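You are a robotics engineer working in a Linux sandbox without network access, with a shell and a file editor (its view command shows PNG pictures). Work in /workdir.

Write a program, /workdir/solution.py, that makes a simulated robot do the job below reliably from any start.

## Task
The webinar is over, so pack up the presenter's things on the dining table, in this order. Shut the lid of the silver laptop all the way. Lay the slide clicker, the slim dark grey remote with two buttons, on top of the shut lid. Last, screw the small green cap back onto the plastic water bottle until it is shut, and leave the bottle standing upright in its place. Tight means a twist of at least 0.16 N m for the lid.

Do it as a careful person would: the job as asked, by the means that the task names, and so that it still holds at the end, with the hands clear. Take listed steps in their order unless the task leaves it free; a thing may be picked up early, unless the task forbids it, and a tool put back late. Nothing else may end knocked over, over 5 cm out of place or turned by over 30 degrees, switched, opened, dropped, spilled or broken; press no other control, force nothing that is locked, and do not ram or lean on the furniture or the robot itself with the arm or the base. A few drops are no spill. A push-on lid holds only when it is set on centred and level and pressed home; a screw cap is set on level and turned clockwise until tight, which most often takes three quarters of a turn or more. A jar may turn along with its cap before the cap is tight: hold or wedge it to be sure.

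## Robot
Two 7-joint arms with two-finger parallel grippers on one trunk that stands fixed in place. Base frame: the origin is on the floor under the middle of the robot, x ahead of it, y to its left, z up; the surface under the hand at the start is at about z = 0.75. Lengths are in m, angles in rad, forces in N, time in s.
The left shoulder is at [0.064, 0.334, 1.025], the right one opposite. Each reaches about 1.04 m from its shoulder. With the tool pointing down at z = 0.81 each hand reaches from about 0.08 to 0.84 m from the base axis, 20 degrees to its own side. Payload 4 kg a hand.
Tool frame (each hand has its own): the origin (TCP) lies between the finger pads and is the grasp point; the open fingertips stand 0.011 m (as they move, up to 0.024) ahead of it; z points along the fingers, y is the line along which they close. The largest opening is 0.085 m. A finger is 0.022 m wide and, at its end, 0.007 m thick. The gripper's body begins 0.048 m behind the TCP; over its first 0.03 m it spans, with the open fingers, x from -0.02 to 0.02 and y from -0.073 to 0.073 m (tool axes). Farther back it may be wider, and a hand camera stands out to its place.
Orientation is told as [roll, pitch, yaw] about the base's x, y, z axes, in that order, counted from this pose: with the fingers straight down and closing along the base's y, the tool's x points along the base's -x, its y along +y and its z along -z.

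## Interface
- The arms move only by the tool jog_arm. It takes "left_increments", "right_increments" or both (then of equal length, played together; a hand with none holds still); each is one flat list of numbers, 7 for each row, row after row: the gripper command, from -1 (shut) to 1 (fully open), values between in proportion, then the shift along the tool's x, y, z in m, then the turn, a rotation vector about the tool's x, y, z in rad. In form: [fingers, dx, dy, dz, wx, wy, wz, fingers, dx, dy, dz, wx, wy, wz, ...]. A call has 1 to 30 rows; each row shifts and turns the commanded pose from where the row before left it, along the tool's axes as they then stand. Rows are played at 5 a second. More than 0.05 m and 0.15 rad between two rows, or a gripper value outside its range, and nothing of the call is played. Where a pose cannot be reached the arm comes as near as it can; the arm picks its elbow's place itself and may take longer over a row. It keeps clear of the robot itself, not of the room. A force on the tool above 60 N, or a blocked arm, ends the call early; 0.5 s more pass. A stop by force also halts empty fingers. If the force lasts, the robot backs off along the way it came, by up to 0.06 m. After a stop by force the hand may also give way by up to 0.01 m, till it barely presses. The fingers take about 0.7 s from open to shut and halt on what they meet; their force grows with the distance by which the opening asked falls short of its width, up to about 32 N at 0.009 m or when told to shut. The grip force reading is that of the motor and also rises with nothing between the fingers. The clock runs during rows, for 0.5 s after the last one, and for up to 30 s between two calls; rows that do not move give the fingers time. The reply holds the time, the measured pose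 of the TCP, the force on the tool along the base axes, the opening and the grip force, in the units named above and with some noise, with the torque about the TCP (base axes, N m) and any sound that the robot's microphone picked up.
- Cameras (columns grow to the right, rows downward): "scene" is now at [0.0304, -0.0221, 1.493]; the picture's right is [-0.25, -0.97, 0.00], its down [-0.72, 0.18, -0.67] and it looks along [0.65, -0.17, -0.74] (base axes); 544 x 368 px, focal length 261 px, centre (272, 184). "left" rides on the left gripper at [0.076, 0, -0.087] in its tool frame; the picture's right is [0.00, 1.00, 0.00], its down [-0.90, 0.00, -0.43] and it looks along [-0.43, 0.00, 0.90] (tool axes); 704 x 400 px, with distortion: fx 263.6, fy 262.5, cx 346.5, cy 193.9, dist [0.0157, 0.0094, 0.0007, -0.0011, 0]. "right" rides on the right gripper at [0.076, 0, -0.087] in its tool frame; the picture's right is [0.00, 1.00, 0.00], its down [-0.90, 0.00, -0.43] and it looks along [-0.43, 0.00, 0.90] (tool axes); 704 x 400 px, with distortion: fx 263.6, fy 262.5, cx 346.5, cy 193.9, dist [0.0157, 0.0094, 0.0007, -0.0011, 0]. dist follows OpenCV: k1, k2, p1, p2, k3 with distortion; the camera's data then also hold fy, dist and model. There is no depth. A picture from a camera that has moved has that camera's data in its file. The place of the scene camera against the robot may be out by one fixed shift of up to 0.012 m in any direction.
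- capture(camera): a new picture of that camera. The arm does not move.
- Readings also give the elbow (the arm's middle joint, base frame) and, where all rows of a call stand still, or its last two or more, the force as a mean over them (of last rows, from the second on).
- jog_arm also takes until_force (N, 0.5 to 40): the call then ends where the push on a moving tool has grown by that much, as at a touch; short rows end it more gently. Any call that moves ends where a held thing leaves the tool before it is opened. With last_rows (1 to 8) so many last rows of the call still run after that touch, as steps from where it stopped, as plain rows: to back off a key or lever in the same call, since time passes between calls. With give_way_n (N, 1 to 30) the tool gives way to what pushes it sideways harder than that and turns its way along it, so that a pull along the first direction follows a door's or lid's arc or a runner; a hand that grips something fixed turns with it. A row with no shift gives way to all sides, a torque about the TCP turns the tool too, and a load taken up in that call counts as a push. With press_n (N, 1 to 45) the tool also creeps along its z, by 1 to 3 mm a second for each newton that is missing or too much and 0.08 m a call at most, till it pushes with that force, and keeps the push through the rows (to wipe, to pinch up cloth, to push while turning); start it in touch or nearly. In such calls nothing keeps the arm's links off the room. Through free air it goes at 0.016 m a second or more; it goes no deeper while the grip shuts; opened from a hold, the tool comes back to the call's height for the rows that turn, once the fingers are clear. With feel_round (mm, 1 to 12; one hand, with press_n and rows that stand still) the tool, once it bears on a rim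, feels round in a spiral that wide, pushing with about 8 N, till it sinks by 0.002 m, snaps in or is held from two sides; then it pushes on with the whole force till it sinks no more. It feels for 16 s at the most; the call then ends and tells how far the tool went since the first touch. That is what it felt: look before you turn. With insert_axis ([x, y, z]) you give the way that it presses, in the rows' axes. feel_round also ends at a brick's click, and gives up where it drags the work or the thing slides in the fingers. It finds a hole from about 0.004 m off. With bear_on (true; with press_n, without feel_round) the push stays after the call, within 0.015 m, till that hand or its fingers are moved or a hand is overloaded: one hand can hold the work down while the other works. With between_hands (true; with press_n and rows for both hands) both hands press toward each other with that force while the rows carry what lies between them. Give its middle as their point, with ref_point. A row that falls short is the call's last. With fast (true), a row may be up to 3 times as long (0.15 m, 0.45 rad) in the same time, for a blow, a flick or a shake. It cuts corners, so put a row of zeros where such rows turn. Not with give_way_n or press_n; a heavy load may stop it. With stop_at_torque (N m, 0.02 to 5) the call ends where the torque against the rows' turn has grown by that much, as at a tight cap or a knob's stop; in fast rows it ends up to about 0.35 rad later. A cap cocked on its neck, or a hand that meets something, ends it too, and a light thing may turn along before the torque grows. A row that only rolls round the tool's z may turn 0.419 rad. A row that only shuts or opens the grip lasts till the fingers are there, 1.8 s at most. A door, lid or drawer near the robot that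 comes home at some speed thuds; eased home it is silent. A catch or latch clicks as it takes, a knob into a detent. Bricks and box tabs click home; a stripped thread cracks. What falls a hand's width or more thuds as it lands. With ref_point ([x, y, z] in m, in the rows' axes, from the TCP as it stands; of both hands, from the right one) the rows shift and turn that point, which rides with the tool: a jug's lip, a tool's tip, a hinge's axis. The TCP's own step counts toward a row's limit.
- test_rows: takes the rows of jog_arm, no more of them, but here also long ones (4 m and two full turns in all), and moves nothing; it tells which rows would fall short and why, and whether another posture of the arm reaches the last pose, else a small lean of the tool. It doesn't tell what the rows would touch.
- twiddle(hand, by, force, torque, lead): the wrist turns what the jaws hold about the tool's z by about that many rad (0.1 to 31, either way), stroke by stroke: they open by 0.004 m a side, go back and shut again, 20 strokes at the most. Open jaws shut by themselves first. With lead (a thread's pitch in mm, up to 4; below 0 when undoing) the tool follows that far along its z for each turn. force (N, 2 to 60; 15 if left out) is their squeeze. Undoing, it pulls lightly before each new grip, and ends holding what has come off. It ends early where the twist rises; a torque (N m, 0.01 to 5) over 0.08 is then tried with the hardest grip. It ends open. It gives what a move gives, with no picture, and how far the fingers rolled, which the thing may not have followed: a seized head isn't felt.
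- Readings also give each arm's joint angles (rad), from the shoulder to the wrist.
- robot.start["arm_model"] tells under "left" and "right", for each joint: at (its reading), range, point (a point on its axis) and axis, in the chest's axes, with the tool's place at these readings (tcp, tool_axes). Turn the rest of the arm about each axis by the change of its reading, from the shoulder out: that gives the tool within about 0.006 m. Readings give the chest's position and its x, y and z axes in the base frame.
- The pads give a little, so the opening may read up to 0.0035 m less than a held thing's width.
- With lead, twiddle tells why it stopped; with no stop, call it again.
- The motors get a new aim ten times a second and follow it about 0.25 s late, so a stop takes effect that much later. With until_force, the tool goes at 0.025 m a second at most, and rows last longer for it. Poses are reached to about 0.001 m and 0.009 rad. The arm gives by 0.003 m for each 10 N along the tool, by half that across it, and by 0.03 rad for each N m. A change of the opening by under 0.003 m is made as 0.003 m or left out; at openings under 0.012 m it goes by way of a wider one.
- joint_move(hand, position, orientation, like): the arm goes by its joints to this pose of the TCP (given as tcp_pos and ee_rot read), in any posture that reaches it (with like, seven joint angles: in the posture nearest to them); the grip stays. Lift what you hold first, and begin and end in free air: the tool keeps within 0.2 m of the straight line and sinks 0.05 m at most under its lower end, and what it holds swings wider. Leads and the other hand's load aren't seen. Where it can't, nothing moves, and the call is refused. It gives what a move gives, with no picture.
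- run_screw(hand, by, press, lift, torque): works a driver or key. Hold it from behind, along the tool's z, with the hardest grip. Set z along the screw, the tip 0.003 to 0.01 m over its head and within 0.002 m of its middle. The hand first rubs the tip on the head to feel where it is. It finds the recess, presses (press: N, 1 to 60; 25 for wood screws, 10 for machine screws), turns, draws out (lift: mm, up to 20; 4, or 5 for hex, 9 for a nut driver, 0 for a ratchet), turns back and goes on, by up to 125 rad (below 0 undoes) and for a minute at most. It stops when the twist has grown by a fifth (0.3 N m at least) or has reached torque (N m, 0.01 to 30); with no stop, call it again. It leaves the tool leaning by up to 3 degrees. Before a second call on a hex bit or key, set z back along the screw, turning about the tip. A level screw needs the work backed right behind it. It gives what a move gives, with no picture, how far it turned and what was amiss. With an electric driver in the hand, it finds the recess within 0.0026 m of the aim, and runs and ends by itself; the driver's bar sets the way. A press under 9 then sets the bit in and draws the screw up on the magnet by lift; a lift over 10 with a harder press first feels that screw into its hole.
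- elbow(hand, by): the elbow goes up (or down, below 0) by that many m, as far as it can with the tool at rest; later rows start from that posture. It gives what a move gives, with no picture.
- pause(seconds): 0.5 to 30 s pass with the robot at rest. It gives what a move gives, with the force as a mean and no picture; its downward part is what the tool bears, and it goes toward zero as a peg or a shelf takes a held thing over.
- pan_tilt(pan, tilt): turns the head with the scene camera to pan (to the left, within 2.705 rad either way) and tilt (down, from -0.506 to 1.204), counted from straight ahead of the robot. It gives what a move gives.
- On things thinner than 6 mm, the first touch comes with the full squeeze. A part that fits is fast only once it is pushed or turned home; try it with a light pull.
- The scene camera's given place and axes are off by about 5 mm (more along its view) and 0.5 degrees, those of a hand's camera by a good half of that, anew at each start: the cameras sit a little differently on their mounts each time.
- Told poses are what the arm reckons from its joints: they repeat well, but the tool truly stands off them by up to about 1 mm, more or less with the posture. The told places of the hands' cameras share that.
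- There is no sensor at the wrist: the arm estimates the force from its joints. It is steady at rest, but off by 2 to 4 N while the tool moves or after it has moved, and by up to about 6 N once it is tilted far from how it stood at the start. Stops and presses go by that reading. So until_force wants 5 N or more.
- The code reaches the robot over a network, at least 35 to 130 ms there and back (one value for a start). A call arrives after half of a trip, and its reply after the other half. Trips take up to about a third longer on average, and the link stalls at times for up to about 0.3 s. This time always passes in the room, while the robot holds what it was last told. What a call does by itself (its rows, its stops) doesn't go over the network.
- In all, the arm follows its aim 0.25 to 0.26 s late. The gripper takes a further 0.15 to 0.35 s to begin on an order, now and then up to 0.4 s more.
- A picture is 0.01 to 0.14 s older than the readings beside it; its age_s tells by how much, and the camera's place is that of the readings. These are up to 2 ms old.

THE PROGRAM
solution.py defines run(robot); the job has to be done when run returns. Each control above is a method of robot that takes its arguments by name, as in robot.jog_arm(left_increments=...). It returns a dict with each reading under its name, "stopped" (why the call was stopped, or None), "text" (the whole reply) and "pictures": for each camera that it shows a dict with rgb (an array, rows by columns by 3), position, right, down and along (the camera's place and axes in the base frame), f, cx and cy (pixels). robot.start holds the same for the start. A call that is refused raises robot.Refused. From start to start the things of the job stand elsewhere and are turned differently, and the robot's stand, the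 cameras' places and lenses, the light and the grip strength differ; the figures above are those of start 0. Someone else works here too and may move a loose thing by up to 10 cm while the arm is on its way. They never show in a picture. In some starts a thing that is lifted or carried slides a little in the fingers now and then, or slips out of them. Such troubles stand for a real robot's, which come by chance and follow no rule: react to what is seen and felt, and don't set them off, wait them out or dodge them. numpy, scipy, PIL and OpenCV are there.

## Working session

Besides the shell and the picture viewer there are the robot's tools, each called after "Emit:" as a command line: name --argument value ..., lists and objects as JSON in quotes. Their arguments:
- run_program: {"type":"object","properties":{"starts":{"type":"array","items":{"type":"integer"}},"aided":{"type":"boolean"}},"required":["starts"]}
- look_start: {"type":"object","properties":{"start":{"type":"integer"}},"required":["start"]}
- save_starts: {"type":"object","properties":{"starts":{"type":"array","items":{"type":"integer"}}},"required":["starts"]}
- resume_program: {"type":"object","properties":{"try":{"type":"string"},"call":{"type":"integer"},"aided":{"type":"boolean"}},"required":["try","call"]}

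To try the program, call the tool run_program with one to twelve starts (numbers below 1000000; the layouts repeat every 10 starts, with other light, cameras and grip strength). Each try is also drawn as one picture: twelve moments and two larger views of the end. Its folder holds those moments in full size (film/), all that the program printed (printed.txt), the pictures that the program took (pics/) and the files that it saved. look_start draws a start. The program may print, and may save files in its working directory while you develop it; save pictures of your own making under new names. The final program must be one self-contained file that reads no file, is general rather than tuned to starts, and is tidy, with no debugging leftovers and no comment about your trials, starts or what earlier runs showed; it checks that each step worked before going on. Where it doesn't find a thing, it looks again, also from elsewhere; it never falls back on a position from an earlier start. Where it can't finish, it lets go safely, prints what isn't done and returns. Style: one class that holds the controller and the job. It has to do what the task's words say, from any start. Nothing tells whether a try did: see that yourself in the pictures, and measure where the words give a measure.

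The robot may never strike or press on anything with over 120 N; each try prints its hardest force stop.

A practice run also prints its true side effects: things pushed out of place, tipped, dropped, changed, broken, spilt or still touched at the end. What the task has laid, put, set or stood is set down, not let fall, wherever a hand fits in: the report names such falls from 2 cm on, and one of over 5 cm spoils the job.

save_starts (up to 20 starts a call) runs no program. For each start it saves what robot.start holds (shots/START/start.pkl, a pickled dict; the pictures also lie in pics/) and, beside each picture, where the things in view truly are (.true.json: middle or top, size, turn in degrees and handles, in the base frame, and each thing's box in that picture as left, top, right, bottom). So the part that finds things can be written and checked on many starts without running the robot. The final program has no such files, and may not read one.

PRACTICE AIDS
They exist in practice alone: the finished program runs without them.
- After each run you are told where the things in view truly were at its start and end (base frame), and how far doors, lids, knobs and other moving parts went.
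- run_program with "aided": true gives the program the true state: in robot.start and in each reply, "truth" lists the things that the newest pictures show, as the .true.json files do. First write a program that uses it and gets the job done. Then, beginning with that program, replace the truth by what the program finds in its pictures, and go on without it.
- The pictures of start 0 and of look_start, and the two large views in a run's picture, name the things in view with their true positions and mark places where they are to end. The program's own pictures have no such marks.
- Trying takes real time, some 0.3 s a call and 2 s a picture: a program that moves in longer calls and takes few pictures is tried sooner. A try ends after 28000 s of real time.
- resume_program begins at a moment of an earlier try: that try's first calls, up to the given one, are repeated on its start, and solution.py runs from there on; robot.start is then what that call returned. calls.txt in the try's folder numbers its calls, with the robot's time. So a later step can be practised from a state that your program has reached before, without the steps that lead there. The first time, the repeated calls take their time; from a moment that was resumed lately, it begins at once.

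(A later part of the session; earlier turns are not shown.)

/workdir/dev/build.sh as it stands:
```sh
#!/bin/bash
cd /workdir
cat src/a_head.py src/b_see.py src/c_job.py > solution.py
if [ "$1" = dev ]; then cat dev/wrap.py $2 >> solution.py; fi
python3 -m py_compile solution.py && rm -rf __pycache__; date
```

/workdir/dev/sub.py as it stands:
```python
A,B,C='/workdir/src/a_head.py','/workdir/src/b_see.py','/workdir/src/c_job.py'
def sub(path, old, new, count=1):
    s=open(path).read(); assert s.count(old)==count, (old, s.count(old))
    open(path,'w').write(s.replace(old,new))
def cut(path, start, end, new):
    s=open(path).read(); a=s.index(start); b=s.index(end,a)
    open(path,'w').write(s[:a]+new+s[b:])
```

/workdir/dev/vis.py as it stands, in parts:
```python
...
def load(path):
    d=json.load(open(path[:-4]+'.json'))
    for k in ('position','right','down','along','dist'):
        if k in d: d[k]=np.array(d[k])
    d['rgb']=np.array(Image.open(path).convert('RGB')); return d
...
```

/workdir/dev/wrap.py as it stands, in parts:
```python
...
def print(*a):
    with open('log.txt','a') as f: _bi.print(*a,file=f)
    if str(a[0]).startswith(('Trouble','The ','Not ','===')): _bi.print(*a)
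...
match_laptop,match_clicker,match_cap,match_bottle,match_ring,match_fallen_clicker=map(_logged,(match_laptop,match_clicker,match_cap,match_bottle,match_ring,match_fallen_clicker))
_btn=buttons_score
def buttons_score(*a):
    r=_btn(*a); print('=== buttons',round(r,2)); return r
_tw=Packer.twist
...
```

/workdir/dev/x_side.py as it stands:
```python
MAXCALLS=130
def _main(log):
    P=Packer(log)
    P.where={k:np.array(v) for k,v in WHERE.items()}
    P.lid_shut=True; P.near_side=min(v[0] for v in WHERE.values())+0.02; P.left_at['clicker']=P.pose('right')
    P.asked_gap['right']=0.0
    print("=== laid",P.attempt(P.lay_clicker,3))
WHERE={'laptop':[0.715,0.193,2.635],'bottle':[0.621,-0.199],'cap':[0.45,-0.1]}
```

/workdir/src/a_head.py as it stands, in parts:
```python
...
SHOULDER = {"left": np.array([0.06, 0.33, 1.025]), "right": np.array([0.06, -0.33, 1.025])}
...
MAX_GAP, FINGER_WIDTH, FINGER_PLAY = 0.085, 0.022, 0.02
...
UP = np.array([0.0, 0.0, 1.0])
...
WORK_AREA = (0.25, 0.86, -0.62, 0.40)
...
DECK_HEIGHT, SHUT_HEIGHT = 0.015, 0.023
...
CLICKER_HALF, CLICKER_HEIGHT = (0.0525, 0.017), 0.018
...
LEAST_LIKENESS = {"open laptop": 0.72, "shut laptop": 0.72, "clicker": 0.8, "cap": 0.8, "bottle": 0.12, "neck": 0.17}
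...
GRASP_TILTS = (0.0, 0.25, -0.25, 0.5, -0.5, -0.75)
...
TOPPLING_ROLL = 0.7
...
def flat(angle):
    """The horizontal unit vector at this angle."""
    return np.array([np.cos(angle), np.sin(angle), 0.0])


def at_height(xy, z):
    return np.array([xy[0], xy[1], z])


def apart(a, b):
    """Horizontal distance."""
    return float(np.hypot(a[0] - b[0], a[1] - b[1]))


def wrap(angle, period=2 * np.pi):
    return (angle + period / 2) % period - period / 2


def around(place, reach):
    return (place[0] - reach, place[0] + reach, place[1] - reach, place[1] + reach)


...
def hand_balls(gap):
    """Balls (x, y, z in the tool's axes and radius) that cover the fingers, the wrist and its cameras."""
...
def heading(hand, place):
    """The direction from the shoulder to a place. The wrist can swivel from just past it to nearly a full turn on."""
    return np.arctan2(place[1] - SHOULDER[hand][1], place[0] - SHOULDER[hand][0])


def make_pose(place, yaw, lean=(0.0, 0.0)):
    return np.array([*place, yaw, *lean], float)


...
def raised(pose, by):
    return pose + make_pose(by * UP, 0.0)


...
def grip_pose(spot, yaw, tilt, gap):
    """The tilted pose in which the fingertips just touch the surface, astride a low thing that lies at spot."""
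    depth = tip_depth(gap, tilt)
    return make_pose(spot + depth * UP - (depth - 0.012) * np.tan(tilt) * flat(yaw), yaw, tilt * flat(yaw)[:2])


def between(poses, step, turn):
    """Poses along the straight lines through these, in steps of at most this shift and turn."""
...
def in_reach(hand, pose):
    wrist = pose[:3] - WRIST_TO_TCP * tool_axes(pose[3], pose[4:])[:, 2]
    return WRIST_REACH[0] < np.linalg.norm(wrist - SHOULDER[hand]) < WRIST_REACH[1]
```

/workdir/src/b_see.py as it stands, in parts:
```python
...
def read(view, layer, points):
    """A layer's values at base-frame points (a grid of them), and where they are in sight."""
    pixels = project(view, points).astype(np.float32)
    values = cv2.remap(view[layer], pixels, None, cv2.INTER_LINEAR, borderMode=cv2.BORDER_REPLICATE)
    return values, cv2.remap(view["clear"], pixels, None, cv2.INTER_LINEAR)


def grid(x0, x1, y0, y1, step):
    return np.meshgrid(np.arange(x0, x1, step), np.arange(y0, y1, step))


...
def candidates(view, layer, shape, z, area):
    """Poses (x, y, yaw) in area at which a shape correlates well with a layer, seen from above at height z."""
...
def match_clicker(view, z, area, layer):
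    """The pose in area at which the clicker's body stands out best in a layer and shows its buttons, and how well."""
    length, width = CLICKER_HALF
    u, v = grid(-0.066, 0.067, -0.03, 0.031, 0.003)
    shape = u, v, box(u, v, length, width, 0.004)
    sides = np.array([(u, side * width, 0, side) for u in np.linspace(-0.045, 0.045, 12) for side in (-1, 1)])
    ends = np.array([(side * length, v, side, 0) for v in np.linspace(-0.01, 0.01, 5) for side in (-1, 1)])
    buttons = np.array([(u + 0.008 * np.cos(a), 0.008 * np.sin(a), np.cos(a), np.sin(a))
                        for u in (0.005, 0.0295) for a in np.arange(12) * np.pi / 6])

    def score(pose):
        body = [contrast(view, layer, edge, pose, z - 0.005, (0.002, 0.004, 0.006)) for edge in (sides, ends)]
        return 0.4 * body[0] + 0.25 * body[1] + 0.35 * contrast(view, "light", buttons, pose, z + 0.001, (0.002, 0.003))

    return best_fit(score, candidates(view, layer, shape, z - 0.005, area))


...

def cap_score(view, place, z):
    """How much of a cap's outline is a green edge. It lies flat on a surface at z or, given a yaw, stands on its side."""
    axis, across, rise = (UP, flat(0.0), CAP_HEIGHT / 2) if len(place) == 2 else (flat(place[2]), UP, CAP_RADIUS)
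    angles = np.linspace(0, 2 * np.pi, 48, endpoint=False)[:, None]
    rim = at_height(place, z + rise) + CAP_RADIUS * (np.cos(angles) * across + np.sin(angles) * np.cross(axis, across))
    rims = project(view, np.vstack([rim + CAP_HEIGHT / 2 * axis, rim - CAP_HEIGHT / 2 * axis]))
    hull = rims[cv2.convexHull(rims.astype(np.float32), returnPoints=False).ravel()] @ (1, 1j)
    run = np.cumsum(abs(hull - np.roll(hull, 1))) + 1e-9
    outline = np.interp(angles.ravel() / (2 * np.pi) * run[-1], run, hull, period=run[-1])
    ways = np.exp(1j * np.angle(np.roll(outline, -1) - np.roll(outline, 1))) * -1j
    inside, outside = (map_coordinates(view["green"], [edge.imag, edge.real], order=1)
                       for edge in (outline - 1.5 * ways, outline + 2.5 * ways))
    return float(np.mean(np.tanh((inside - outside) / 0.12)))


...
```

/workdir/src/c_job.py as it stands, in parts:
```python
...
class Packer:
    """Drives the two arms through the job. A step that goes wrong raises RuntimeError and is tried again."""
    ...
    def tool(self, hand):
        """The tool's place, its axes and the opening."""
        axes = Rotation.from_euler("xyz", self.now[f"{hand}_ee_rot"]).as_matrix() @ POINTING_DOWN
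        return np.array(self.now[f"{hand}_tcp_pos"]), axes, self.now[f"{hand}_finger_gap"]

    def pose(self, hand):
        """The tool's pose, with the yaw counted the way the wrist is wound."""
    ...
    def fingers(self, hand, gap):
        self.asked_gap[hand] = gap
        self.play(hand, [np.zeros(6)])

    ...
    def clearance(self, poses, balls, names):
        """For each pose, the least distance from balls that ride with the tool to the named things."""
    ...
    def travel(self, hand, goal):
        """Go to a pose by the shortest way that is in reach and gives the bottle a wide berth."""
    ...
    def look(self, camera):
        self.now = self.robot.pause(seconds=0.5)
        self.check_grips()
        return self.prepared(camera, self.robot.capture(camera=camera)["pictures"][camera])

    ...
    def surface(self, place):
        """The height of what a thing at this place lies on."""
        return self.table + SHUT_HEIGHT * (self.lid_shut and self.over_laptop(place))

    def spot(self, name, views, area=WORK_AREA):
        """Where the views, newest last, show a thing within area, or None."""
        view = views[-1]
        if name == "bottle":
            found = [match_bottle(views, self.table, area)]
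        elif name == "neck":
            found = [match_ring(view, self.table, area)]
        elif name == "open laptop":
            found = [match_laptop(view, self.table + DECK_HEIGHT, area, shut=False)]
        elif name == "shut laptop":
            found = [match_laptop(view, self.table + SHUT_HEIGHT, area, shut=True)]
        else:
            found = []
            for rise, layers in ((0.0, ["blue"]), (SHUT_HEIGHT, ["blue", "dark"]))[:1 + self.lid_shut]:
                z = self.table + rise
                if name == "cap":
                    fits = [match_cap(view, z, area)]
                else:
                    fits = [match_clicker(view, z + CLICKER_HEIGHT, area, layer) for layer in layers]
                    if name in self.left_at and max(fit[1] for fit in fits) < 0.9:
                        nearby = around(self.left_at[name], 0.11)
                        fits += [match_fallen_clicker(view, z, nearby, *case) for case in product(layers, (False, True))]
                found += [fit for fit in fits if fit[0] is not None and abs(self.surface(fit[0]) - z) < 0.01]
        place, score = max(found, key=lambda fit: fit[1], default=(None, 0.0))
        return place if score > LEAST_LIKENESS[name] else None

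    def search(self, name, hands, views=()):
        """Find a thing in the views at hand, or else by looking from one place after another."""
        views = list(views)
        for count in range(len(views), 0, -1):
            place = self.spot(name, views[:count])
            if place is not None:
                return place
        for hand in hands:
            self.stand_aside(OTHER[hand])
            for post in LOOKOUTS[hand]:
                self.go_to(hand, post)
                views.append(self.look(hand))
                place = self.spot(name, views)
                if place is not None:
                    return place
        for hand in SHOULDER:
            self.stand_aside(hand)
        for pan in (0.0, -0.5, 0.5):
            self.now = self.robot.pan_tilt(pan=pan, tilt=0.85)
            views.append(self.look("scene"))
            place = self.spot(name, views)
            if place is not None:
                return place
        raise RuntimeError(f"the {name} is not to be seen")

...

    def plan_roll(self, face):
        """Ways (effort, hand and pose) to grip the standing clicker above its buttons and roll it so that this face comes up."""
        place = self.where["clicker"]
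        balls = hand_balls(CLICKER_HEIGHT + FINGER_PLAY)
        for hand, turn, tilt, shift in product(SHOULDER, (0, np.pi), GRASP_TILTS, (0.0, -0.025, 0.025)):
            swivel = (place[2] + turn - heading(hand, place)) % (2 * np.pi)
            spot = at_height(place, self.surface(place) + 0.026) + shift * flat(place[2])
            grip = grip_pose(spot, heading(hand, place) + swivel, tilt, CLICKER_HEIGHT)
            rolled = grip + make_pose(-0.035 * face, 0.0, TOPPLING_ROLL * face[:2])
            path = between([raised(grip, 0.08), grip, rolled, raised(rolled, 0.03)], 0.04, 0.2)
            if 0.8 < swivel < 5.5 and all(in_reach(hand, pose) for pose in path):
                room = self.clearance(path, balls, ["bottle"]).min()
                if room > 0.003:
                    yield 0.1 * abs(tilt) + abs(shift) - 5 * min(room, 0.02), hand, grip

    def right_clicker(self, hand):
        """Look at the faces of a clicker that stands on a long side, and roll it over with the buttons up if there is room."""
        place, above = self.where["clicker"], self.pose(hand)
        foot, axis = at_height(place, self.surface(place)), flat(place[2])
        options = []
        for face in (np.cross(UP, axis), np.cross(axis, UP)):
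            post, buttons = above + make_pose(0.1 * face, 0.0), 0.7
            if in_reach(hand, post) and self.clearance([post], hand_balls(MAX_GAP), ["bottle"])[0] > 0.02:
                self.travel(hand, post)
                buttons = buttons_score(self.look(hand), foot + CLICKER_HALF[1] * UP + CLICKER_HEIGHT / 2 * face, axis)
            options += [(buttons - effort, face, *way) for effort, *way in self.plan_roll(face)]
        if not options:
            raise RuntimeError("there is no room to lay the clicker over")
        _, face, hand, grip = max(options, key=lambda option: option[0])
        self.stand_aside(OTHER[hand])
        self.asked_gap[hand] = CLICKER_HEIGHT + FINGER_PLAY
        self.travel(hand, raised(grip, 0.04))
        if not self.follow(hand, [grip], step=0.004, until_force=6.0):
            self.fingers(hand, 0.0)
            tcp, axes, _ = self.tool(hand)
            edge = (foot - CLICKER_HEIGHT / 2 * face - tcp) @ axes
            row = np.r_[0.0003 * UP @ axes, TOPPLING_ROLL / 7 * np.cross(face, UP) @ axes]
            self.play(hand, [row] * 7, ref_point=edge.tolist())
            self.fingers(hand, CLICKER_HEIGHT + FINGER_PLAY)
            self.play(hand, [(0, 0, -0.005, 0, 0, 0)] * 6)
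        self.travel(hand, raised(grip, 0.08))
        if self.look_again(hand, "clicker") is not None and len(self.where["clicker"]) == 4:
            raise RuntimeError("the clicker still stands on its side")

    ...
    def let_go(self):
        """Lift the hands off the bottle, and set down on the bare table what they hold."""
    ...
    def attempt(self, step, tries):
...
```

```bash
cd /workdir; grep -v "^      match" runs/040_start26/log.txt | sed 's/ w=.* l=[^ ]* [^ ]* [^ ]*//' | cut -c1-200 | head -72; grep "^      match" runs/040_start26/log.txt | head -32
```

```text
#2 pic0 left pick<fetch s=[0.541, -0.262, 0.767],7.0,90 [0.4196, 0.3597, 1.15]
#3 t=127.4 r travel<go_to [0.2996, -0.5592, 1.1802] [-0.002, 0.0, -1.449] F [1.2, 0.2, -0.1] Tz -0.04 g 0.0852 0.0
#4 t=129.8 l travel<go_to [0.4697, 0.2512, 1.2009] [0.0, -0.002, 0.361] F [-1.0, -1.9, -0.4] Tz 0.11 g 0.0852 0.0
#6 pic1 left search<pick s=[0.541, -0.262, 0.767],7.0,90 [0.4697, 0.2511, 1.2008]
#7 t=148.9 l travel<go_to [0.4485, 0.0495, 1.1504] [0.005, 0.002, 0.175] F [-0.5, -2.8, -0.1] Tz 0.2 g 0.0852 0.0
#9 pic2 left search<pick s=[0.541, -0.262, 0.767],7.0,90 [0.4486, 0.0499, 1.1501]
#10 t=168.5 l travel<pick [0.5386, -0.2708, 0.8754] [-0.002, -0.501, 0.117] F [-2.2, -1.6, -1.2] Tz 0.18 g 0.054 0.0
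#12 pic3 left look_again<pick s=[0.541, -0.262, 0.767],7.0,90 [0.5384, -0.2706, 0.8758]
#13 t=183.2 l travel<right_clicker [0.5242, -0.1724, 0.8762] [-0.003, -0.501, 0.117] F [-1.4, -2.1, -0.6] Tz 0.22 g 0.054 0.1
#15 pic4 left right_clicker<pick s=[0.541, -0.262, 0.767],7.0,90 [0.5243, -0.1725, 0.8759]
=== buttons 0.99
#16 t=188.6 l travel<go_to [0.42, 0.3605, 1.1514] [-0.002, 0.0, 0.88] F [-1.2, -2.3, 0.1] Tz 0.07 g 0.0852 0.1
#17 t=192.2 r travel<right_clicker [0.5153, -0.2691, 0.8429] [0.002, 0.253, -2.99] F [0.0, -0.6, 0.8] Tz -0.13 g 0.0376 0.1
#18 t=195.0 r right_clicker<pick [0.5135, -0.2693, 0.8014] [0.002, 0.255, -2.988] F [1.5, 0.1, 1.5] Tz -0.1 g 0.0376 0.1
#19 t=196.2 r fingers<right_clicker [0.5134, -0.2693, 0.8015] [0.002, 0.255, -2.988] F [1.3, 0.3, 1.8] Tz -0.11 g 0.018 21.0
#20 t=198.3 r right_clicker<pick [0.5194, -0.305, 0.7981] [-0.712, 0.192, 3.127] F [0.1, 0.3, -0.8] Tz -0.04 g 0.018 21.1
#21 t=199.4 r fingers<right_clicker [0.5192, -0.3049, 0.7978] [-0.714, 0.19, 3.128] F [-0.3, 1.1, -0.3] Tz -0.09 g 0.0384 0.0
#22 t=201.2 r right_clicker<pick [0.5148, -0.3252, 0.8201] [-0.712, 0.192, 3.128] F [-0.2, 1.4, -1.2] Tz -0.09 g 0.0384 0.0
#23 t=203.1 r travel<right_clicker [0.5143, -0.268, 0.8822] [-0.011, 0.25, -2.997] F [0.8, -0.8, 0.2] Tz -0.08 g 0.038 0.1
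#25 pic5 right look_again<right_clicker s=[0.541, -0.266, 0.767],10.0,90 [0.5139, -0.269, 0.8814]
Trouble: the clicker still stands on its side.
#26 t=218.5 r travel<go_to [0.2987, -0.5589, 1.182] [0.009, -0.007, -1.447] F [0.6, 0.7, -1.8] Tz -0.13 g 0.0852 0.1
#27 t=223.9 l travel<pick [0.538, -0.2664, 0.8767] [0.0, -0.497, 0.189] F [-2.4, -2.0, 0.9] Tz 0.23 g 0.054 0.0
#29 pic6 left look_again<pick s=[0.541, -0.266, 0.767],10.0,90 [0.5381, -0.2663, 0.8766]
#30 t=238.7 l travel<right_clicker [0.5194, -0.1682, 0.8757] [0.0, -0.495, 0.187] F [-2.1, -0.1, 0.9] Tz 0.14 g 0.054 0.0
#32 pic7 left right_clicker<pick s=[0.541, -0.266, 0.767],10.0,90 [0.5193, -0.1683, 0.8761]
=== buttons 1.0
#33 t=244.0 l travel<go_to [0.4174, 0.3593, 1.1492] [-0.005, -0.002, 0.885] F [-1.2, -1.2, 0.3] Tz 0.1 g 0.0852 0.1
#34 t=247.4 r travel<right_clicker [0.5155, -0.273, 0.8422] [0.0, 0.244, -2.951] F [-1.3, -0.7, 0.4] Tz 0.03 g 0.0384 0.1
#35 t=250.3 r right_clicker<pick [0.5171, -0.2739, 0.8017] [0.0, 0.255, -2.95] F [0.9, 0.2, 1.0] Tz -0.08 g 0.038 0.1
#36 t=251.9 r fingers<right_clicker [0.5178, -0.2739, 0.8016] [0.0, 0.255, -2.95] F [0.3, 0.4, 0.3] Tz -0.04 g 0.018 20.2
#37 t=253.9 r right_clicker<pick [0.5247, -0.309, 0.7976] [-0.723, 0.192, -3.114] F [-1.0, 1.6, -0.2] Tz -0.15 g 0.018 20.8
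#38 t=255.1 r fingers<right_clicker [0.5249, -0.3093, 0.7975] [-0.721, 0.192, -3.113] F [-0.8, 1.3, -0.4] Tz -0.16 g 0.0384 0.5
#39 t=256.8 r right_clicker<pick [0.5213, -0.3292, 0.8194] [-0.719, 0.192, -3.115] F [0.3, 1.2, -1.8] Tz -0.06 g 0.0384 0.0
#40 t=258.8 r travel<right_clicker [0.5158, -0.2736, 0.8815] [0.0, 0.25, -2.95] F [-0.3, -1.0, -0.4] Tz -0.22 g 0.0384 0.0
#42 pic8 right look_again<right_clicker s=[0.544, -0.283, 0.759],11.0,0 [0.5159, -0.2736, 0.8816]
#43 t=273.0 r travel<go_to [0.301, -0.5598, 1.1794] [-0.002, -0.002, -1.449] F [0.3, 0.8, 0.4] Tz -0.06 g 0.0852 0.1
#44 t=278.6 l travel<pick [0.5362, -0.2886, 0.8754] [0.002, 0.745, -2.95] F [-2.3, -1.6, -0.1] Tz 0.18 g 0.054 0.0
#46 pic9 left look_again<pick s=[0.544, -0.283, 0.759],11.0,0 [0.5365, -0.2887, 0.8764]
#47 t=289.4 l travel<pick [0.5337, -0.2835, 0.8046] [0.0, 0.751, -2.908] F [-2.1, 0.0, -1.9] Tz 0.01 g 0.054 0.0
#49 pic10 left look_again<pick s=[0.544, -0.283, 0.759],11.0,0 [0.5338, -0.2834, 0.8046]
#50 t=299.9 l travel<pick [0.535, -0.284, 0.805] [0.0, 0.751, -2.908] F [-2.4, -0.5, -1.3] Tz 0.02 g 0.054 0.2
#51 t=303.8 l touch_down<take [0.5348, -0.2842, 0.772] [-0.002, 0.751, -2.909] F [-3.6, -2.5, 0.6] Tz 0.41 g 0.054 0.1 stopped in row 17 (left hand): FORCE
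#52 t=304.6 l to_height<take [0.5344, -0.2843, 0.7771] [0.0, 0.751, -2.909] F [-3.3, -1.5, -1.2] Tz 0.09 g 0.054 0.1
#53 t=306.2 l fingers<grasp [0.5346, -0.2837, 0.777] [0.0, 0.75, -2.903] F [-1.4, -0.6, 0.3] Tz 0.27 g 0.034 21.1
#54 t=307.8 l to_height<set_down [0.5345, -0.2834, 0.8227] [0.0, 0.749, -2.902] F [-2.2, -1.6, -1.6] Tz 0.17 g 0.034 21.0
#55 t=312.2 l travel<set_down [0.5604, -0.0402, 0.8224] [0.004, 0.749, -3.014] F [-3.4, 0.8, 1.1] Tz 0.01 g 0.034 20.5
#56 t=317.2 l touch_down<put [0.5608, -0.0411, 0.7766] [0.002, 0.751, -3.025] F [-1.1, -0.1, 0.1] Tz 0.13 g 0.034 20.5 stopped in row 22 (left hand): FORCE
#57 t=318.4 l fingers<release [0.5607, -0.0411, 0.7766] [0.002, 0.751, -3.025] F [-1.4, 0.0, -0.4] Tz 0.18 g 0.054 0.0
#58 t=320.7 l to_height<rise [0.56, -0.0403, 0.876] [0.002, 0.751, -3.025] F [-3.3, -1.2, 0.7] Tz 0.25 g 0.054 0.1
#59 t=323.0 l travel<pick [0.5723, -0.0396, 0.8725] [0.003, 0.0, -3.022] F [0.2, -1.9, 0.1] Tz 0.12 g 0.054 0.0
#61 pic11 left look_again<pick s=[0.569, -0.04, 0.759],6.0,0 [0.5722, -0.0394, 0.8724]
#62 t=333.8 l travel<pick [0.5698, -0.0373, 0.8035] [0.003, 0.0, -3.022] F [-1.5, -1.9, 2.9] Tz 0.0 g 0.054 0.1
#64 pic12 left look_again<pick s=[0.569, -0.04, 0.759],6.0,0 [0.5697, -0.0373, 0.8028]
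#65 t=344.6 l travel<pick [0.5706, -0.0373, 0.8033] [-0.002, 0.0, -3.03] F [-0.5, -1.2, 1.2] Tz 0.12 g 0.054 0.1
#66 t=348.5 l touch_down<take [0.5705, -0.0374, 0.7701] [-0.002, 0.0, -3.03] F [-1.3, 0.2, 0.2] Tz 0.02 g 0.054 0.0 stopped in row 17 (left hand): FORCE
#67 t=349.3 l to_height<take [0.5699, -0.0373, 0.7754] [-0.002, 0.0, -3.03] F [-1.0, -0.2, -0.3] Tz -0.03 g 0.054 0.0
#68 t=351.2 l fingers<grasp [0.5698, -0.0373, 0.7754] [-0.002, 0.0, -3.03] F [-1.0, -0.5, 0.0] Tz -0.02 g 0.034 21.2
#69 t=352.4 l to_height<set_down [0.5708, -0.0379, 0.8221] [0.0, 0.002, -3.03] F [-1.8, -1.8, 1.7] Tz -0.05 g 0.0 12.0 stopped in row 4 (left hand): the held thing left the tool
Trouble: the clicker slipped out of the fingers.
#70 t=354.0 l to_height<rise [0.5702, -0.0373, 0.9227] [-0.002, 0.0, -3.03] F [-2.2, -1.0, 0.6] Tz 0.07 g 0.0 11.5
#72 pic13 left pick<fetch s=[0.568, -0.035, 0.759],15.0,0 [0.5703, -0.0376, 0.9222]
#73 t=369.0 l travel<pick [0.5691, -0.0325, 0.8729] [0.005, -0.002, -2.892] F [-0.1, -1.7, 0.9] Tz 0.0 g 0.054 0.0
#75 pic14 left look_again<pick s=[0.568, -0.035, 0.759],15.0,0 [0.569, -0.0328, 0.8733]
#76 t=380.1 l travel<pick [0.5688, -0.0324, 0.8022] [-0.001, 0.0, -2.883] F [-1.0, -0.3, -0.9] Tz -0.04 g 0.054 0.0
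#78 pic15 left look_again<pick s=[0.568, -0.035, 0.759],15.0,0 [0.5688, -0.032, 0.8022]
#79 t=390.3 l travel<pick [0.567, -0.0336, 0.8035] [-0.001, 0.002, -2.883] F [1.4, -1.1, -1.5] Tz 0.14 g 0.054 0.1
#80 t=394.0 l touch_down<take [0.5666, -0.0329, 0.7701] [-0.001, 0.0, -2.883] F [-2.0, -0.2, 1.0] Tz 0.0 g 0.054 0.0 stopped in row 15 (left hand): FORCE
#81 t=394.7 l to_height<take [0.5676, -0.0334, 0.7766] [0.0, 0.002, -2.883] F [-0.5, -1.6, 0.3] Tz -0.01 g 0.054 0.1
#82 t=396.6 l fingers<grasp [0.5671, -0.0332, 0.7763] [-0.001, 0.002, -2.883] F [-0.6, -1.9, 0.2] Tz 0.0 g 0.034 21.1
#83 t=398.0 l to_height<set_down [0.5666, -0.0331, 0.8221] [-0.001, 0.002, -2.883] F [0.1, -1.5, 0.1] Tz 0.16 g 0.034 20.8
#84 t=401.1 l travel<set_down [0.7158, 0.1928, 0.8216] [0.0, 0.002, -2.082] F [-0.1, -2.1, -0.7] Tz -0.02 g 0.034 20.9
      match_clicker [0.3659 0.2858 4.158 ] 0.562 2.8s
      match_fallen_clicker None -0.08 0.0s
      match_fallen_clicker None -0.08 0.0s
      match_clicker [0.3651 0.2853 4.1571] 0.592 2.3s
      match_clicker [0.4186 0.3373 3.6335] 0.468 2.1s
      match_fallen_clicker None -0.08 0.0s
      match_fallen_clicker None -0.08 0.0s
      match_fallen_clicker None -0.08 0.0s
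      match_fallen_clicker None -0.08 0.0s
      match_clicker [ 0.5496 -0.2797  3.2827] 0.712 2.8s
      match_fallen_clicker [ 0.5438 -0.2741  3.2884] 0.687 1.1s
      match_fallen_clicker [ 0.5503 -0.2659  3.239   1.5708] 0.716 1.4s
      match_clicker [ 0.536  -0.258   3.2877] 0.722 2.7s
      match_clicker [ 0.5343 -0.2347  0.1002] 0.864 2.7s
      match_fallen_clicker [ 0.5575 -0.2507  3.2218] 0.651 1.4s
      match_fallen_clicker [ 0.5353 -0.2455  3.2862  1.5708] 0.697 1.3s
      match_fallen_clicker [ 0.5405 -0.2234  3.7904] 0.608 1.4s
      match_fallen_clicker [ 0.5526 -0.221   5.9704  1.5708] 0.611 1.3s
      match_clicker [ 0.5466 -0.2736  0.0551] 0.832 2.5s
      match_fallen_clicker [ 0.548  -0.2748  3.251 ] 0.865 1.2s
      match_fallen_clicker [ 0.5466 -0.2694  0.1159  1.5708] 0.875 1.4s
      match_clicker [ 0.5383 -0.2601  0.0809] 0.831 2.4s
      match_clicker [ 0.533  -0.2407  0.1274] 0.806 2.5s
      match_fallen_clicker [ 0.5406 -0.26    0.119 ] 0.829 1.4s
      match_fallen_clicker [ 0.5389 -0.2544  3.2686  1.5708] 0.789 1.3s
      match_fallen_clicker [ 0.5637 -0.1976  1.5058] 0.596 1.3s
      match_fallen_clicker [ 0.5277 -0.2419  3.2996  1.5708] 0.804 1.2s
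      match_clicker [ 0.5655 -0.2643  0.0047] 0.708 1.0s
      match_fallen_clicker [ 0.5674 -0.2638  6.2641] 0.68 1.2s
      match_fallen_clicker [ 0.5421 -0.2649  0.1517  1.5708] 0.918 1.4s
      match_clicker [ 0.6436 -0.2086  3.3492] 0.676 1.0s
      match_clicker [ 0.5142 -0.2474  3.4423] 0.464 1.1s
```

```bash
cd /workdir; python3 - <<'EOF'
import sys; sys.path.insert(0,'dev')
from sub import *
cut(B,"def buttons_score(","def cap_score(",'''def match_buttons(view, face, axis):
    """How far along an upright face, with this middle and long axis, two light buttons show side by side, and how plainly."""
    u, v = grid(-0.04, 0.0405, -0.008, 0.0055, 0.001)
    centres = face + u[..., None] * axis + v[..., None] * UP
    discs = np.zeros(u.shape)
    for angle in np.arange(12) * np.pi / 6:
        way = np.cos(angle) * axis + np.sin(angle) * UP
        inside, outside = (read(view, "light", centres + radius * way)[0] for radius in (0.0055, 0.0105))
        discs += np.tanh((inside - outside) / 0.1) / 12
    pairs = np.minimum(discs[:, 24:], discs[:, :-24]).max(0)
    return u[0, 12 + np.argmax(pairs)], float(pairs.max())


''')
cut(C,"    def spot(self","    def search(self",'''    def on_surfaces(self, match):
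        """The fits that match(z, on_lid) gives on the table and on the shut lid, as far as they lie there."""
        found = []
        for on_lid in (False, True)[:1 + self.lid_shut]:
            z = self.table + on_lid * SHUT_HEIGHT
            found += [fit for fit in match(z, on_lid) if fit[0] is not None and abs(self.surface(fit[0]) - z) < 0.01]
        return found

    def clicker_fits(self, view, area):
        """Fits of the clicker, buttons up. Failing a good one, it may have tumbled near where it left the fingers."""
        layers = (["blue"], ["blue", "dark"])
        found = self.on_surfaces(lambda z, on_lid: [match_clicker(view, z, area, layer) for layer in layers[on_lid]])
        if "clicker" in self.left_at and all(score < 0.9 for _, score in found):
            nearby = around(self.left_at["clicker"], 0.11)
            found += self.on_surfaces(lambda z, on_lid: [match_fallen_clicker(view, z, nearby, layer, on_side)
                                                         for layer in layers[on_lid] for on_side in (False, True)])
        return found

    def spot(self, name, views, area=WORK_AREA):
        """Where the views, newest last, show a thing within area, or None."""
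        view = views[-1]
        if name == "bottle":
            found = [match_bottle(views, self.table, area)]
        elif name == "neck":
            found = [match_ring(view, self.table, area)]
        elif name == "open laptop":
            found = [match_laptop(view, self.table + DECK_HEIGHT, area, shut=False)]
        elif name == "shut laptop":
            found = [match_laptop(view, self.table + SHUT_HEIGHT, area, shut=True)]
        elif name == "cap":
            found = self.on_surfaces(lambda z, _: [match_cap(view, z, area)])
        else:
            found = self.clicker_fits(view, area)
        place, score = max(found, key=lambda fit: fit[1], default=(None, 0.0))
        return place if score > LEAST_LIKENESS[name] else None

''')
sub(B,'''    """The pose in area at which the clicker's body stands out best in a layer and shows its buttons, and how well."""
    length, width = CLICKER_HALF
''','''    """The pose in area, on a surface at z, at which the clicker stands out best in a layer and shows its buttons, and how well."""
    (length, width), top = CLICKER_HALF, z + CLICKER_HEIGHT
''')
sub(B,"pose, z - 0.005, (0.002, 0.004, 0.006)) for edge in (sides, ends)]","pose, top - 0.005, (0.002, 0.004, 0.006)) for edge in (sides, ends)]")
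sub(B,'buttons, pose, z + 0.001,','buttons, pose, top + 0.001,')
sub(B,'candidates(view, layer, shape, z - 0.005, area))','candidates(view, layer, shape, top - 0.005, area))')
cut(C,"    def plan_roll(","        if not options:\n            raise RuntimeError(\"there is no room to lay",'''    def plan_roll(self, face, spot):
        """Ways (effort, hand and pose) to grip the standing clicker at a spot and roll it so that this face comes up."""
        balls = hand_balls(CLICKER_HEIGHT + FINGER_PLAY)
        for hand, turn, tilt in product(SHOULDER, (0, np.pi), GRASP_TILTS):
            swivel = (self.where["clicker"][2] + turn - heading(hand, spot)) % (2 * np.pi)
            grip = grip_pose(spot, heading(hand, spot) + swivel, tilt, CLICKER_HEIGHT)
            rolled = grip + make_pose(-0.035 * face, 0.0, TOPPLING_ROLL * face[:2])
            path = between([raised(grip, 0.08), grip, rolled, raised(rolled, 0.03)], 0.04, 0.2)
            if 0.8 < swivel < 5.5 and all(in_reach(hand, pose) for pose in path):
                room = self.clearance(path, balls, ["bottle"]).min()
                if room > 0.003:
                    yield 0.1 * abs(tilt) - 3 * min(room, 0.02), hand, grip

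    def right_clicker(self, hand):
        """Look at the faces of a clicker that stands on a long side, and roll it over, with the buttons up if there is room.

        The fingers take it above the buttons or, better, deep at the other end once the buttons are seen.
        """
        place, above = self.where["clicker"], self.pose(hand)
        foot, axis = at_height(place, self.surface(place)), flat(place[2])
        faces = [(np.cross(UP, axis), 0.7), (np.cross(axis, UP), 0.7)]
        spots = [(foot + shift * axis + 0.026 * UP, 0.0) for shift in (0.0, -0.025, 0.025)]
        for k, (face, _) in enumerate(faces):
            post = above + make_pose(0.1 * face, 0.0)
            if in_reach(hand, post) and self.clearance([post], hand_balls(MAX_GAP), ["bottle"])[0] > 0.02:
                self.travel(hand, post)
                along, buttons = match_buttons(self.look(hand), foot + CLICKER_HALF[1] * UP + CLICKER_HEIGHT / 2 * face, axis)
                faces[k] = face, buttons
                if buttons > 0.8:
                    spots += [(foot - shift * np.sign(along) * axis + 0.018 * UP, 0.08) for shift in (0.024, 0.036)]
        options = [(buttons + hold - effort, face, *way) for (face, buttons), (spot, hold) in product(faces, spots)
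                   for effort, *way in self.plan_roll(face, spot)]
''')
sub('dev/wrap.py',"""_btn=buttons_score
def buttons_score(*a):
    r=_btn(*a); print('=== buttons',round(r,2)); return r""","""_btn=match_buttons
def match_buttons(*a):
    r=_btn(*a); print('=== buttons',np.round(r,3)); return r""")
EOF
dev/build.sh final
cat > dev/t20.py <<'EOF'
import sys,pickle,glob; sys.path.insert(0,'/workdir'); sys.path.insert(0,'/workdir/dev')
import numpy as np, solution as S
from t19 import view
from multiprocessing import Pool
def one(d):
    out=[]
    try: sh=pickle.load(open(d+'/shots.pkl','rb'))
    except Exception: return out
    seen=set()
    for i,c in enumerate(sh):
        t=c.get('truth',{}).get('slide clicker')
        if not t or c['tag']!='look_again' or t.get('tilt',0)>5: continue
        p=np.array(t['centre']); tcp=np.array(c['read'][c['cam']+'_tcp_pos'])
        if S.apart(p,tcp)>0.05 or tcp[2]-p[2]<0.08: continue
        lid=p[2]>0.778
        if lid in seen: continue
        seen.add(lid); v=view(c); z=0.773 if lid else 0.75; area=S.around(p,0.11); L=['blue']+['dark']*int(lid)
        f=max(S.match_clicker(v,z,area,l)[1] for l in L); a=max(S.match_fallen_clicker(v,z,area,l,False)[1] for l in L); b=max(S.match_fallen_clicker(v,z,area,l,True)[1] for l in L)
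        out.append(f"{d.split('/')[-1]} {'lid' if lid else 'tab'} {f:.2f} {a:.2f} {b:.2f}")
    return out
if __name__=='__main__':
    with Pool(4) as P:
        for o in P.map(one,sorted(glob.glob('/workdir/runs/025_*')+glob.glob('/workdir/runs/036_*'))): print(' | '.join(o))
EOF
timeout 500 python3 dev/t20.py; dev/build.sh dev dev/x_side.py
```

```text
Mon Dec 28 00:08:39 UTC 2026
025_start20 tab 1.00 0.92 0.69 | 025_start20 lid 0.99 0.92 0.63
025_start21 tab 0.98 0.91 0.58 | 025_start21 lid 1.00 0.92 0.65
025_start22 tab 1.00 0.92 0.69 | 025_start22 lid 0.98 0.92 0.69
025_start23 tab 0.99 0.92 0.70 | 025_start23 lid 0.97 0.89 0.78
025_start24 tab 0.98 0.92 0.74 | 025_start24 lid 0.95 0.90 0.66
025_start25 tab 0.96 0.89 0.73 | 025_start25 lid 0.97 0.92 0.65
025_start26 tab 0.99 0.92 0.57 | 025_start26 lid 0.99 0.92 0.62
025_start27 tab 0.99 0.92 0.67 | 025_start27 lid 1.00 0.92 0.71
025_start28 tab 1.00 0.92 0.59 | 025_start28 lid 0.98 0.92 0.67
025_start29 tab 1.00 0.92 0.69 | 025_start29 lid 0.98 0.92 0.77
036_start26 tab 0.99 0.92 0.61
036_start30 tab 1.00 0.92 0.65 | 036_start30 lid 0.99 0.92 0.70
036_start31 tab 0.98 0.92 0.57 | 036_start31 lid 0.99 0.92 0.67
036_start33 tab 0.98 0.92 0.58 | 036_start33 lid 0.99 0.92 0.61
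036_start35 tab 0.95 0.87 0.53 | 036_start35 lid 0.98 0.92 0.69
036_start37 tab 0.99 0.92 0.70 | 036_start37 lid 1.00 0.92 0.69
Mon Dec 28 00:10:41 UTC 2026
```

Emit:
resume_program --try "036_start26" --call 47 --aided true

```text
start 26: the program ran to its end; ended at 286 s after 59 calls; force stops 0; side effects: none; picture: runs/041_start26/film.png
truly, at the start (base frame, m): laptop lid middle [0.645, 0.071, 0.872], turned to 101.5 degrees (shut 0.0, open 105.0); slide clicker middle [0.463, -0.203, 0.759], turned 15.0 degrees; laptop middle [0.717, 0.199, 0.759], turned 151.0 degrees; water bottle middle [0.621, -0.199, 0.856], turned -89.0 degrees; clicker back button middle [0.469, -0.201, 0.768], slid to -0.0 (shut 0.0, open 0.002); clicker next button middle [0.492, -0.195, 0.768], slid to -0.0 (shut 0.0, open 0.002); lid middle [0.45, -0.1, 0.756], turned 0.0 degrees; mouse wheel middle [0.382, 0.218, 0.772], turned to 0.0 degrees (shut 0.0, open 360.0); left mouse button middle [0.395, 0.209, 0.771], slid to -0.0 (shut 0.0, open 0.001); right mouse button middle [0.369, 0.226, 0.771], slid to -0.0 (shut 0.0, open 0.001)
truly, at the end (base frame, m): laptop lid middle [0.715, 0.193, 0.77], turned to -0.0 degrees (shut 0.0, open 105.0); slide clicker middle [0.714, 0.193, 0.782], turned 61.0 degrees; laptop middle [0.718, 0.199, 0.758], turned 151.0 degrees; water bottle middle [0.621, -0.199, 0.856], turned -89.0 degrees; clicker back button middle [0.717, 0.198, 0.791], slid to -0.0 (shut 0.0, open 0.002); clicker next button middle [0.729, 0.219, 0.791], slid to -0.0 (shut 0.0, open 0.002); mouse pad middle [0.424, 0.252, 0.762], turned 0.0 degrees; left mouse button middle [0.395, 0.209, 0.771], slid to -0.0 (shut 0.0, open 0.001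); computer mouse middle [0.396, 0.239, 0.768], turned 146.0 degrees; right mouse button middle [0.369, 0.226, 0.771], slid to -0.0 (shut 0.0, open 0.001); glass vase middle [0.947, -0.11, 0.806], turned 0.0 degrees; calla lily bunch middle [0.935, -0.111, 0.911], turned 0.0 degrees; round placemat middle [0.916, -0.134, 0.751], turned 0.0 degrees; lid middle [0.45, -0.1, 0.756], turned 0.0 degrees
truly, parts that move: laptop lid turns from 0 (shut) to 105 (open) degrees: 101.5 at the start, -0 to 101.5 on the way, -0 at the end; clicker back button slides from 0 (shut) to 2 (open) mm: -0 at the start, -0 to -0 on the way, -0 at the end; clicker next button slides from 0 (shut) to 2 (open) mm: -0 at the start, -0 to -0 on the way, -0 at the end; mouse wheel turns from 0 (shut) to 360 (open) degrees: 0 at the start, 0 to 0 on the way, 0 at the end; left mouse button slides from 0 (shut) to 1 (open) mm: -0 at the start, -0 to -0 on the way, -0 at the end; right mouse button slides from 0 (shut) to 1 (open) mm: -0 at the start, -0 to -0 on the way, -0 at the end; microphone head turns from 0 (shut) to 60 (open) degrees: 0 at the start, 0 to 0 on the way, 0 at the end; microphone mute button slides from 0 (shut) to 2 (open) mm: -0 at the start, -0 to -0 on the way, -0 at the end
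=== buttons [0.018 0.986]
=== laid True
```

```bash
cd /workdir; sed -n 95,98p runs/012_start5/calls.txt; sed -n 90,92p runs/012_start9/calls.txt
cat > dev/x_cap.py <<'EOF'
MAXCALLS=260
def _main(log):
    P=Packer(log)
    W=WHERE[int(P.tool('right')[0][1]<-0.2)]
    P.where={k:np.array(v) for k,v in W.items()}
    P.lid_shut=True; P.near_side=min(min(v[0] for v in W.values()),0.45)+0.02
    P.asked_gap['right']=0.0
    if P.tool('left')[2]<0.08: P.asked_gap['left']=P.tool('left')[2]
    P.let_go()
    print("===",P.attempt(P.screw_cap_on,4) and P.attempt(P.tighten_cap,1) and P.attempt(P.stand_bottle,2))
WHERE=[{'laptop':[0.715,0.193,2.635],'bottle':[0.665,-0.183],'clicker':[0.712,0.195,1.06]},
       {'laptop':[0.765,0.143,2.635],'bottle':[0.468,-0.389],'clicker':[0.732,0.154,-0.506]}]
EOF
dev/build.sh dev dev/x_cap.py
```

```text
95 176.3 s jog_arm
96 178.3 s jog_arm
97 179.5 s jog_arm
98 180.5 s pause
90 180.3 s jog_arm
91 182.6 s jog_arm
92 184.0 s jog_arm
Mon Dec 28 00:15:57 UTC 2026
```

Emit:
resume_program --try "012_start5" --call 96 --aided true

```text
start 5: the program ran to its end; ended at 476 s after 163 calls; force stops 0; side effects: none; picture: runs/042_start5/film.png
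truly, at the start (base frame, m): laptop lid middle [0.645, 0.071, 0.872], turned to 101.5 degrees (shut 0.0, open 105.0); slide clicker middle [0.464, -0.229, 0.759], turned -19.0 degrees; laptop middle [0.717, 0.199, 0.759], turned 151.0 degrees; water bottle middle [0.665, -0.183, 0.856], turned 46.0 degrees; clicker back button middle [0.47, -0.231, 0.768], slid to -0.0 (shut 0.0, open 0.002); clicker next button middle [0.492, -0.239, 0.768], slid to -0.0 (shut 0.0, open 0.002); lid middle [0.45, -0.1, 0.756], turned 0.0 degrees
truly, at the end (base frame, m): laptop lid middle [0.715, 0.193, 0.77], turned to -0.0 degrees (shut 0.0, open 105.0); slide clicker middle [0.712, 0.195, 0.782], turned 61.0 degrees; laptop middle [0.718, 0.199, 0.758], turned 151.0 degrees; water bottle middle [0.665, -0.183, 0.856], turned 46.0 degrees; lid middle [0.56, -0.04, 0.756], turned -39.0 degrees; f8 key middle [0.648, 0.134, 0.764], slid to -0.0 (shut 0.0, open 0.002); home key middle [0.665, 0.125, 0.764], slid to -0.0 (shut 0.0, open 0.002); f9 key middle [0.631, 0.144, 0.764], slid to -0.0 (shut 0.0, open 0.002); save key middle [0.683, 0.115, 0.764], slid to -0.0 (shut 0.0, open 0.002); f10 key middle [0.613, 0.154, 0.764], slid to -0.0 (shut 0.0, open 0.002); live key middle [0.7, 0.105, 0.764], slid to -0.0 (shut 0.0, open 0.002); quieter key middle [0.596, 0.163, 0.764], slid to -0.0 (shut 0.0, open 0.002); record key middle [0.718, 0.096, 0.764], slid to -0.0 (shut 0.0, open 0.002); 8 key middle [0.661, 0.146, 0.764], slid to -0.0 (shut 0.0, open 0.002); 7 key middle [0.678, 0.137, 0.764], slid to -0.0 (shut 0.0, open 0.002); 9 key middle [0.645, 0.156, 0.764], slid to -0.0 (shut 0.0, open 0.002)
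truly, parts that move: laptop lid turns from 0 (shut) to 105 (open) degrees: 101.5 at the start, -0 to 101.5 on the way, -0 at the end; clicker back button slides from 0 (shut) to 2 (open) mm: -0 at the start, -0 to -0 on the way, -0 at the end; clicker next button slides from 0 (shut) to 2 (open) mm: -0 at the start, -0 to -0 on the way, -0 at the end; mouse wheel turns from 0 (shut) to 360 (open) degrees: 0 at the start, 0 to 0 on the way, 0 at the end; left mouse button slides from 0 (shut) to 1 (open) mm: -0 at the start, -0 to -0 on the way, -0 at the end; right mouse button slides from 0 (shut) to 1 (open) mm: -0 at the start, -0 to -0 on the way, -0 at the end; power key slides from 0 (shut) to 2 (open) mm: -0 at the start, -0 to -0 on the way, -0 at the end; backslash key slides from 0 (shut) to 2 (open) mm: -0 at the start, -0 to -0 on the way, -0 at the end
Trouble: the right hand did not get there (out of reach).
Trouble: the right hand did not get there (out of reach).
Trouble: the right hand did not get there (out of reach).
Trouble: the cap has slid in the fingers.
=== False
```

Emit:
resume_program --try "012_start9" --call 91 --aided true

```text
start 9: the program ran to its end; ended at 450 s after 163 calls; force stops 0; side effects: none; picture: runs/043_start9/film.png
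truly, at the start (base frame, m): laptop lid middle [0.695, 0.021, 0.872], turned to 101.5 degrees (shut 0.0, open 105.0); slide clicker middle [0.464, -0.257, 0.759], turned -60.0 degrees; laptop middle [0.767, 0.149, 0.759], turned 151.0 degrees; water bottle middle [0.468, -0.389, 0.856], turned 163.0 degrees; right mouse button middle [0.419, 0.176, 0.771], slid to -0.0 (shut 0.0, open 0.001); left mouse button middle [0.445, 0.159, 0.771], slid to -0.0 (shut 0.0, open 0.001); computer mouse middle [0.446, 0.189, 0.768], turned 146.0 degrees; mouse pad middle [0.474, 0.202, 0.762], turned 0.0 degrees; clicker back button middle [0.467, -0.262, 0.768], slid to -0.0 (shut 0.0, open 0.002); clicker next button middle [0.479, -0.283, 0.768], slid to -0.0 (shut 0.0, open 0.002)
truly, at the end (base frame, m): laptop lid middle [0.765, 0.143, 0.77], turned to -0.0 degrees (shut 0.0, open 105.0); slide clicker middle [0.732, 0.154, 0.782], turned -29.0 degrees; laptop middle [0.768, 0.149, 0.758], turned 151.0 degrees; water bottle middle [0.468, -0.389, 0.856], turned 163.0 degrees; lid middle [0.468, -0.389, 0.96], turned -164.0 degrees; right mouse button middle [0.419, 0.176, 0.771], slid to -0.0 (shut 0.0, open 0.001); computer mouse middle [0.446, 0.189, 0.768], turned 146.0 degrees; mouse pad middle [0.474, 0.202, 0.762], turned 0.0 degrees; left mouse button middle [0.445, 0.159, 0.771], slid to -0.0 (shut 0.0, open 0.001); USB stick middle [0.69, -0.65, 0.754], turned 20.0 degrees
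truly, parts that move: laptop lid turns from 0 (shut) to 105 (open) degrees: 101.5 at the start, -0 to 101.5 on the way, -0 at the end; right mouse button slides from 0 (shut) to 1 (open) mm: -0 at the start, -0 to -0 on the way, -0 at the end; left mouse button slides from 0 (shut) to 1 (open) mm: -0 at the start, -0 to -0 on the way, -0 at the end; clicker back button slides from 0 (shut) to 2 (open) mm: -0 at the start, -0 to -0 on the way, -0 at the end; clicker next button slides from 0 (shut) to 2 (open) mm: -0 at the start, -0 to -0 on the way, -0 at the end; quieter key slides from 0 (shut) to 2 (open) mm: -0 at the start, -0 to -0 on the way, -0 at the end; louder key slides from 0 (shut) to 2 (open) mm: -0 at the start, -0 to -0 on the way, -0 at the end; f10 key slides from 0 (shut) to 2 (open) mm: -0 at the start, -0 to -0 on the way, -0 at the end
Trouble: the right hand did not get there (out of reach).
Trouble: the right hand did not get there (out of reach).
Trouble: the cap has slid in the fingers.
The cap is tight after 0.78 turns, at 0.57 N m.
=== True
```

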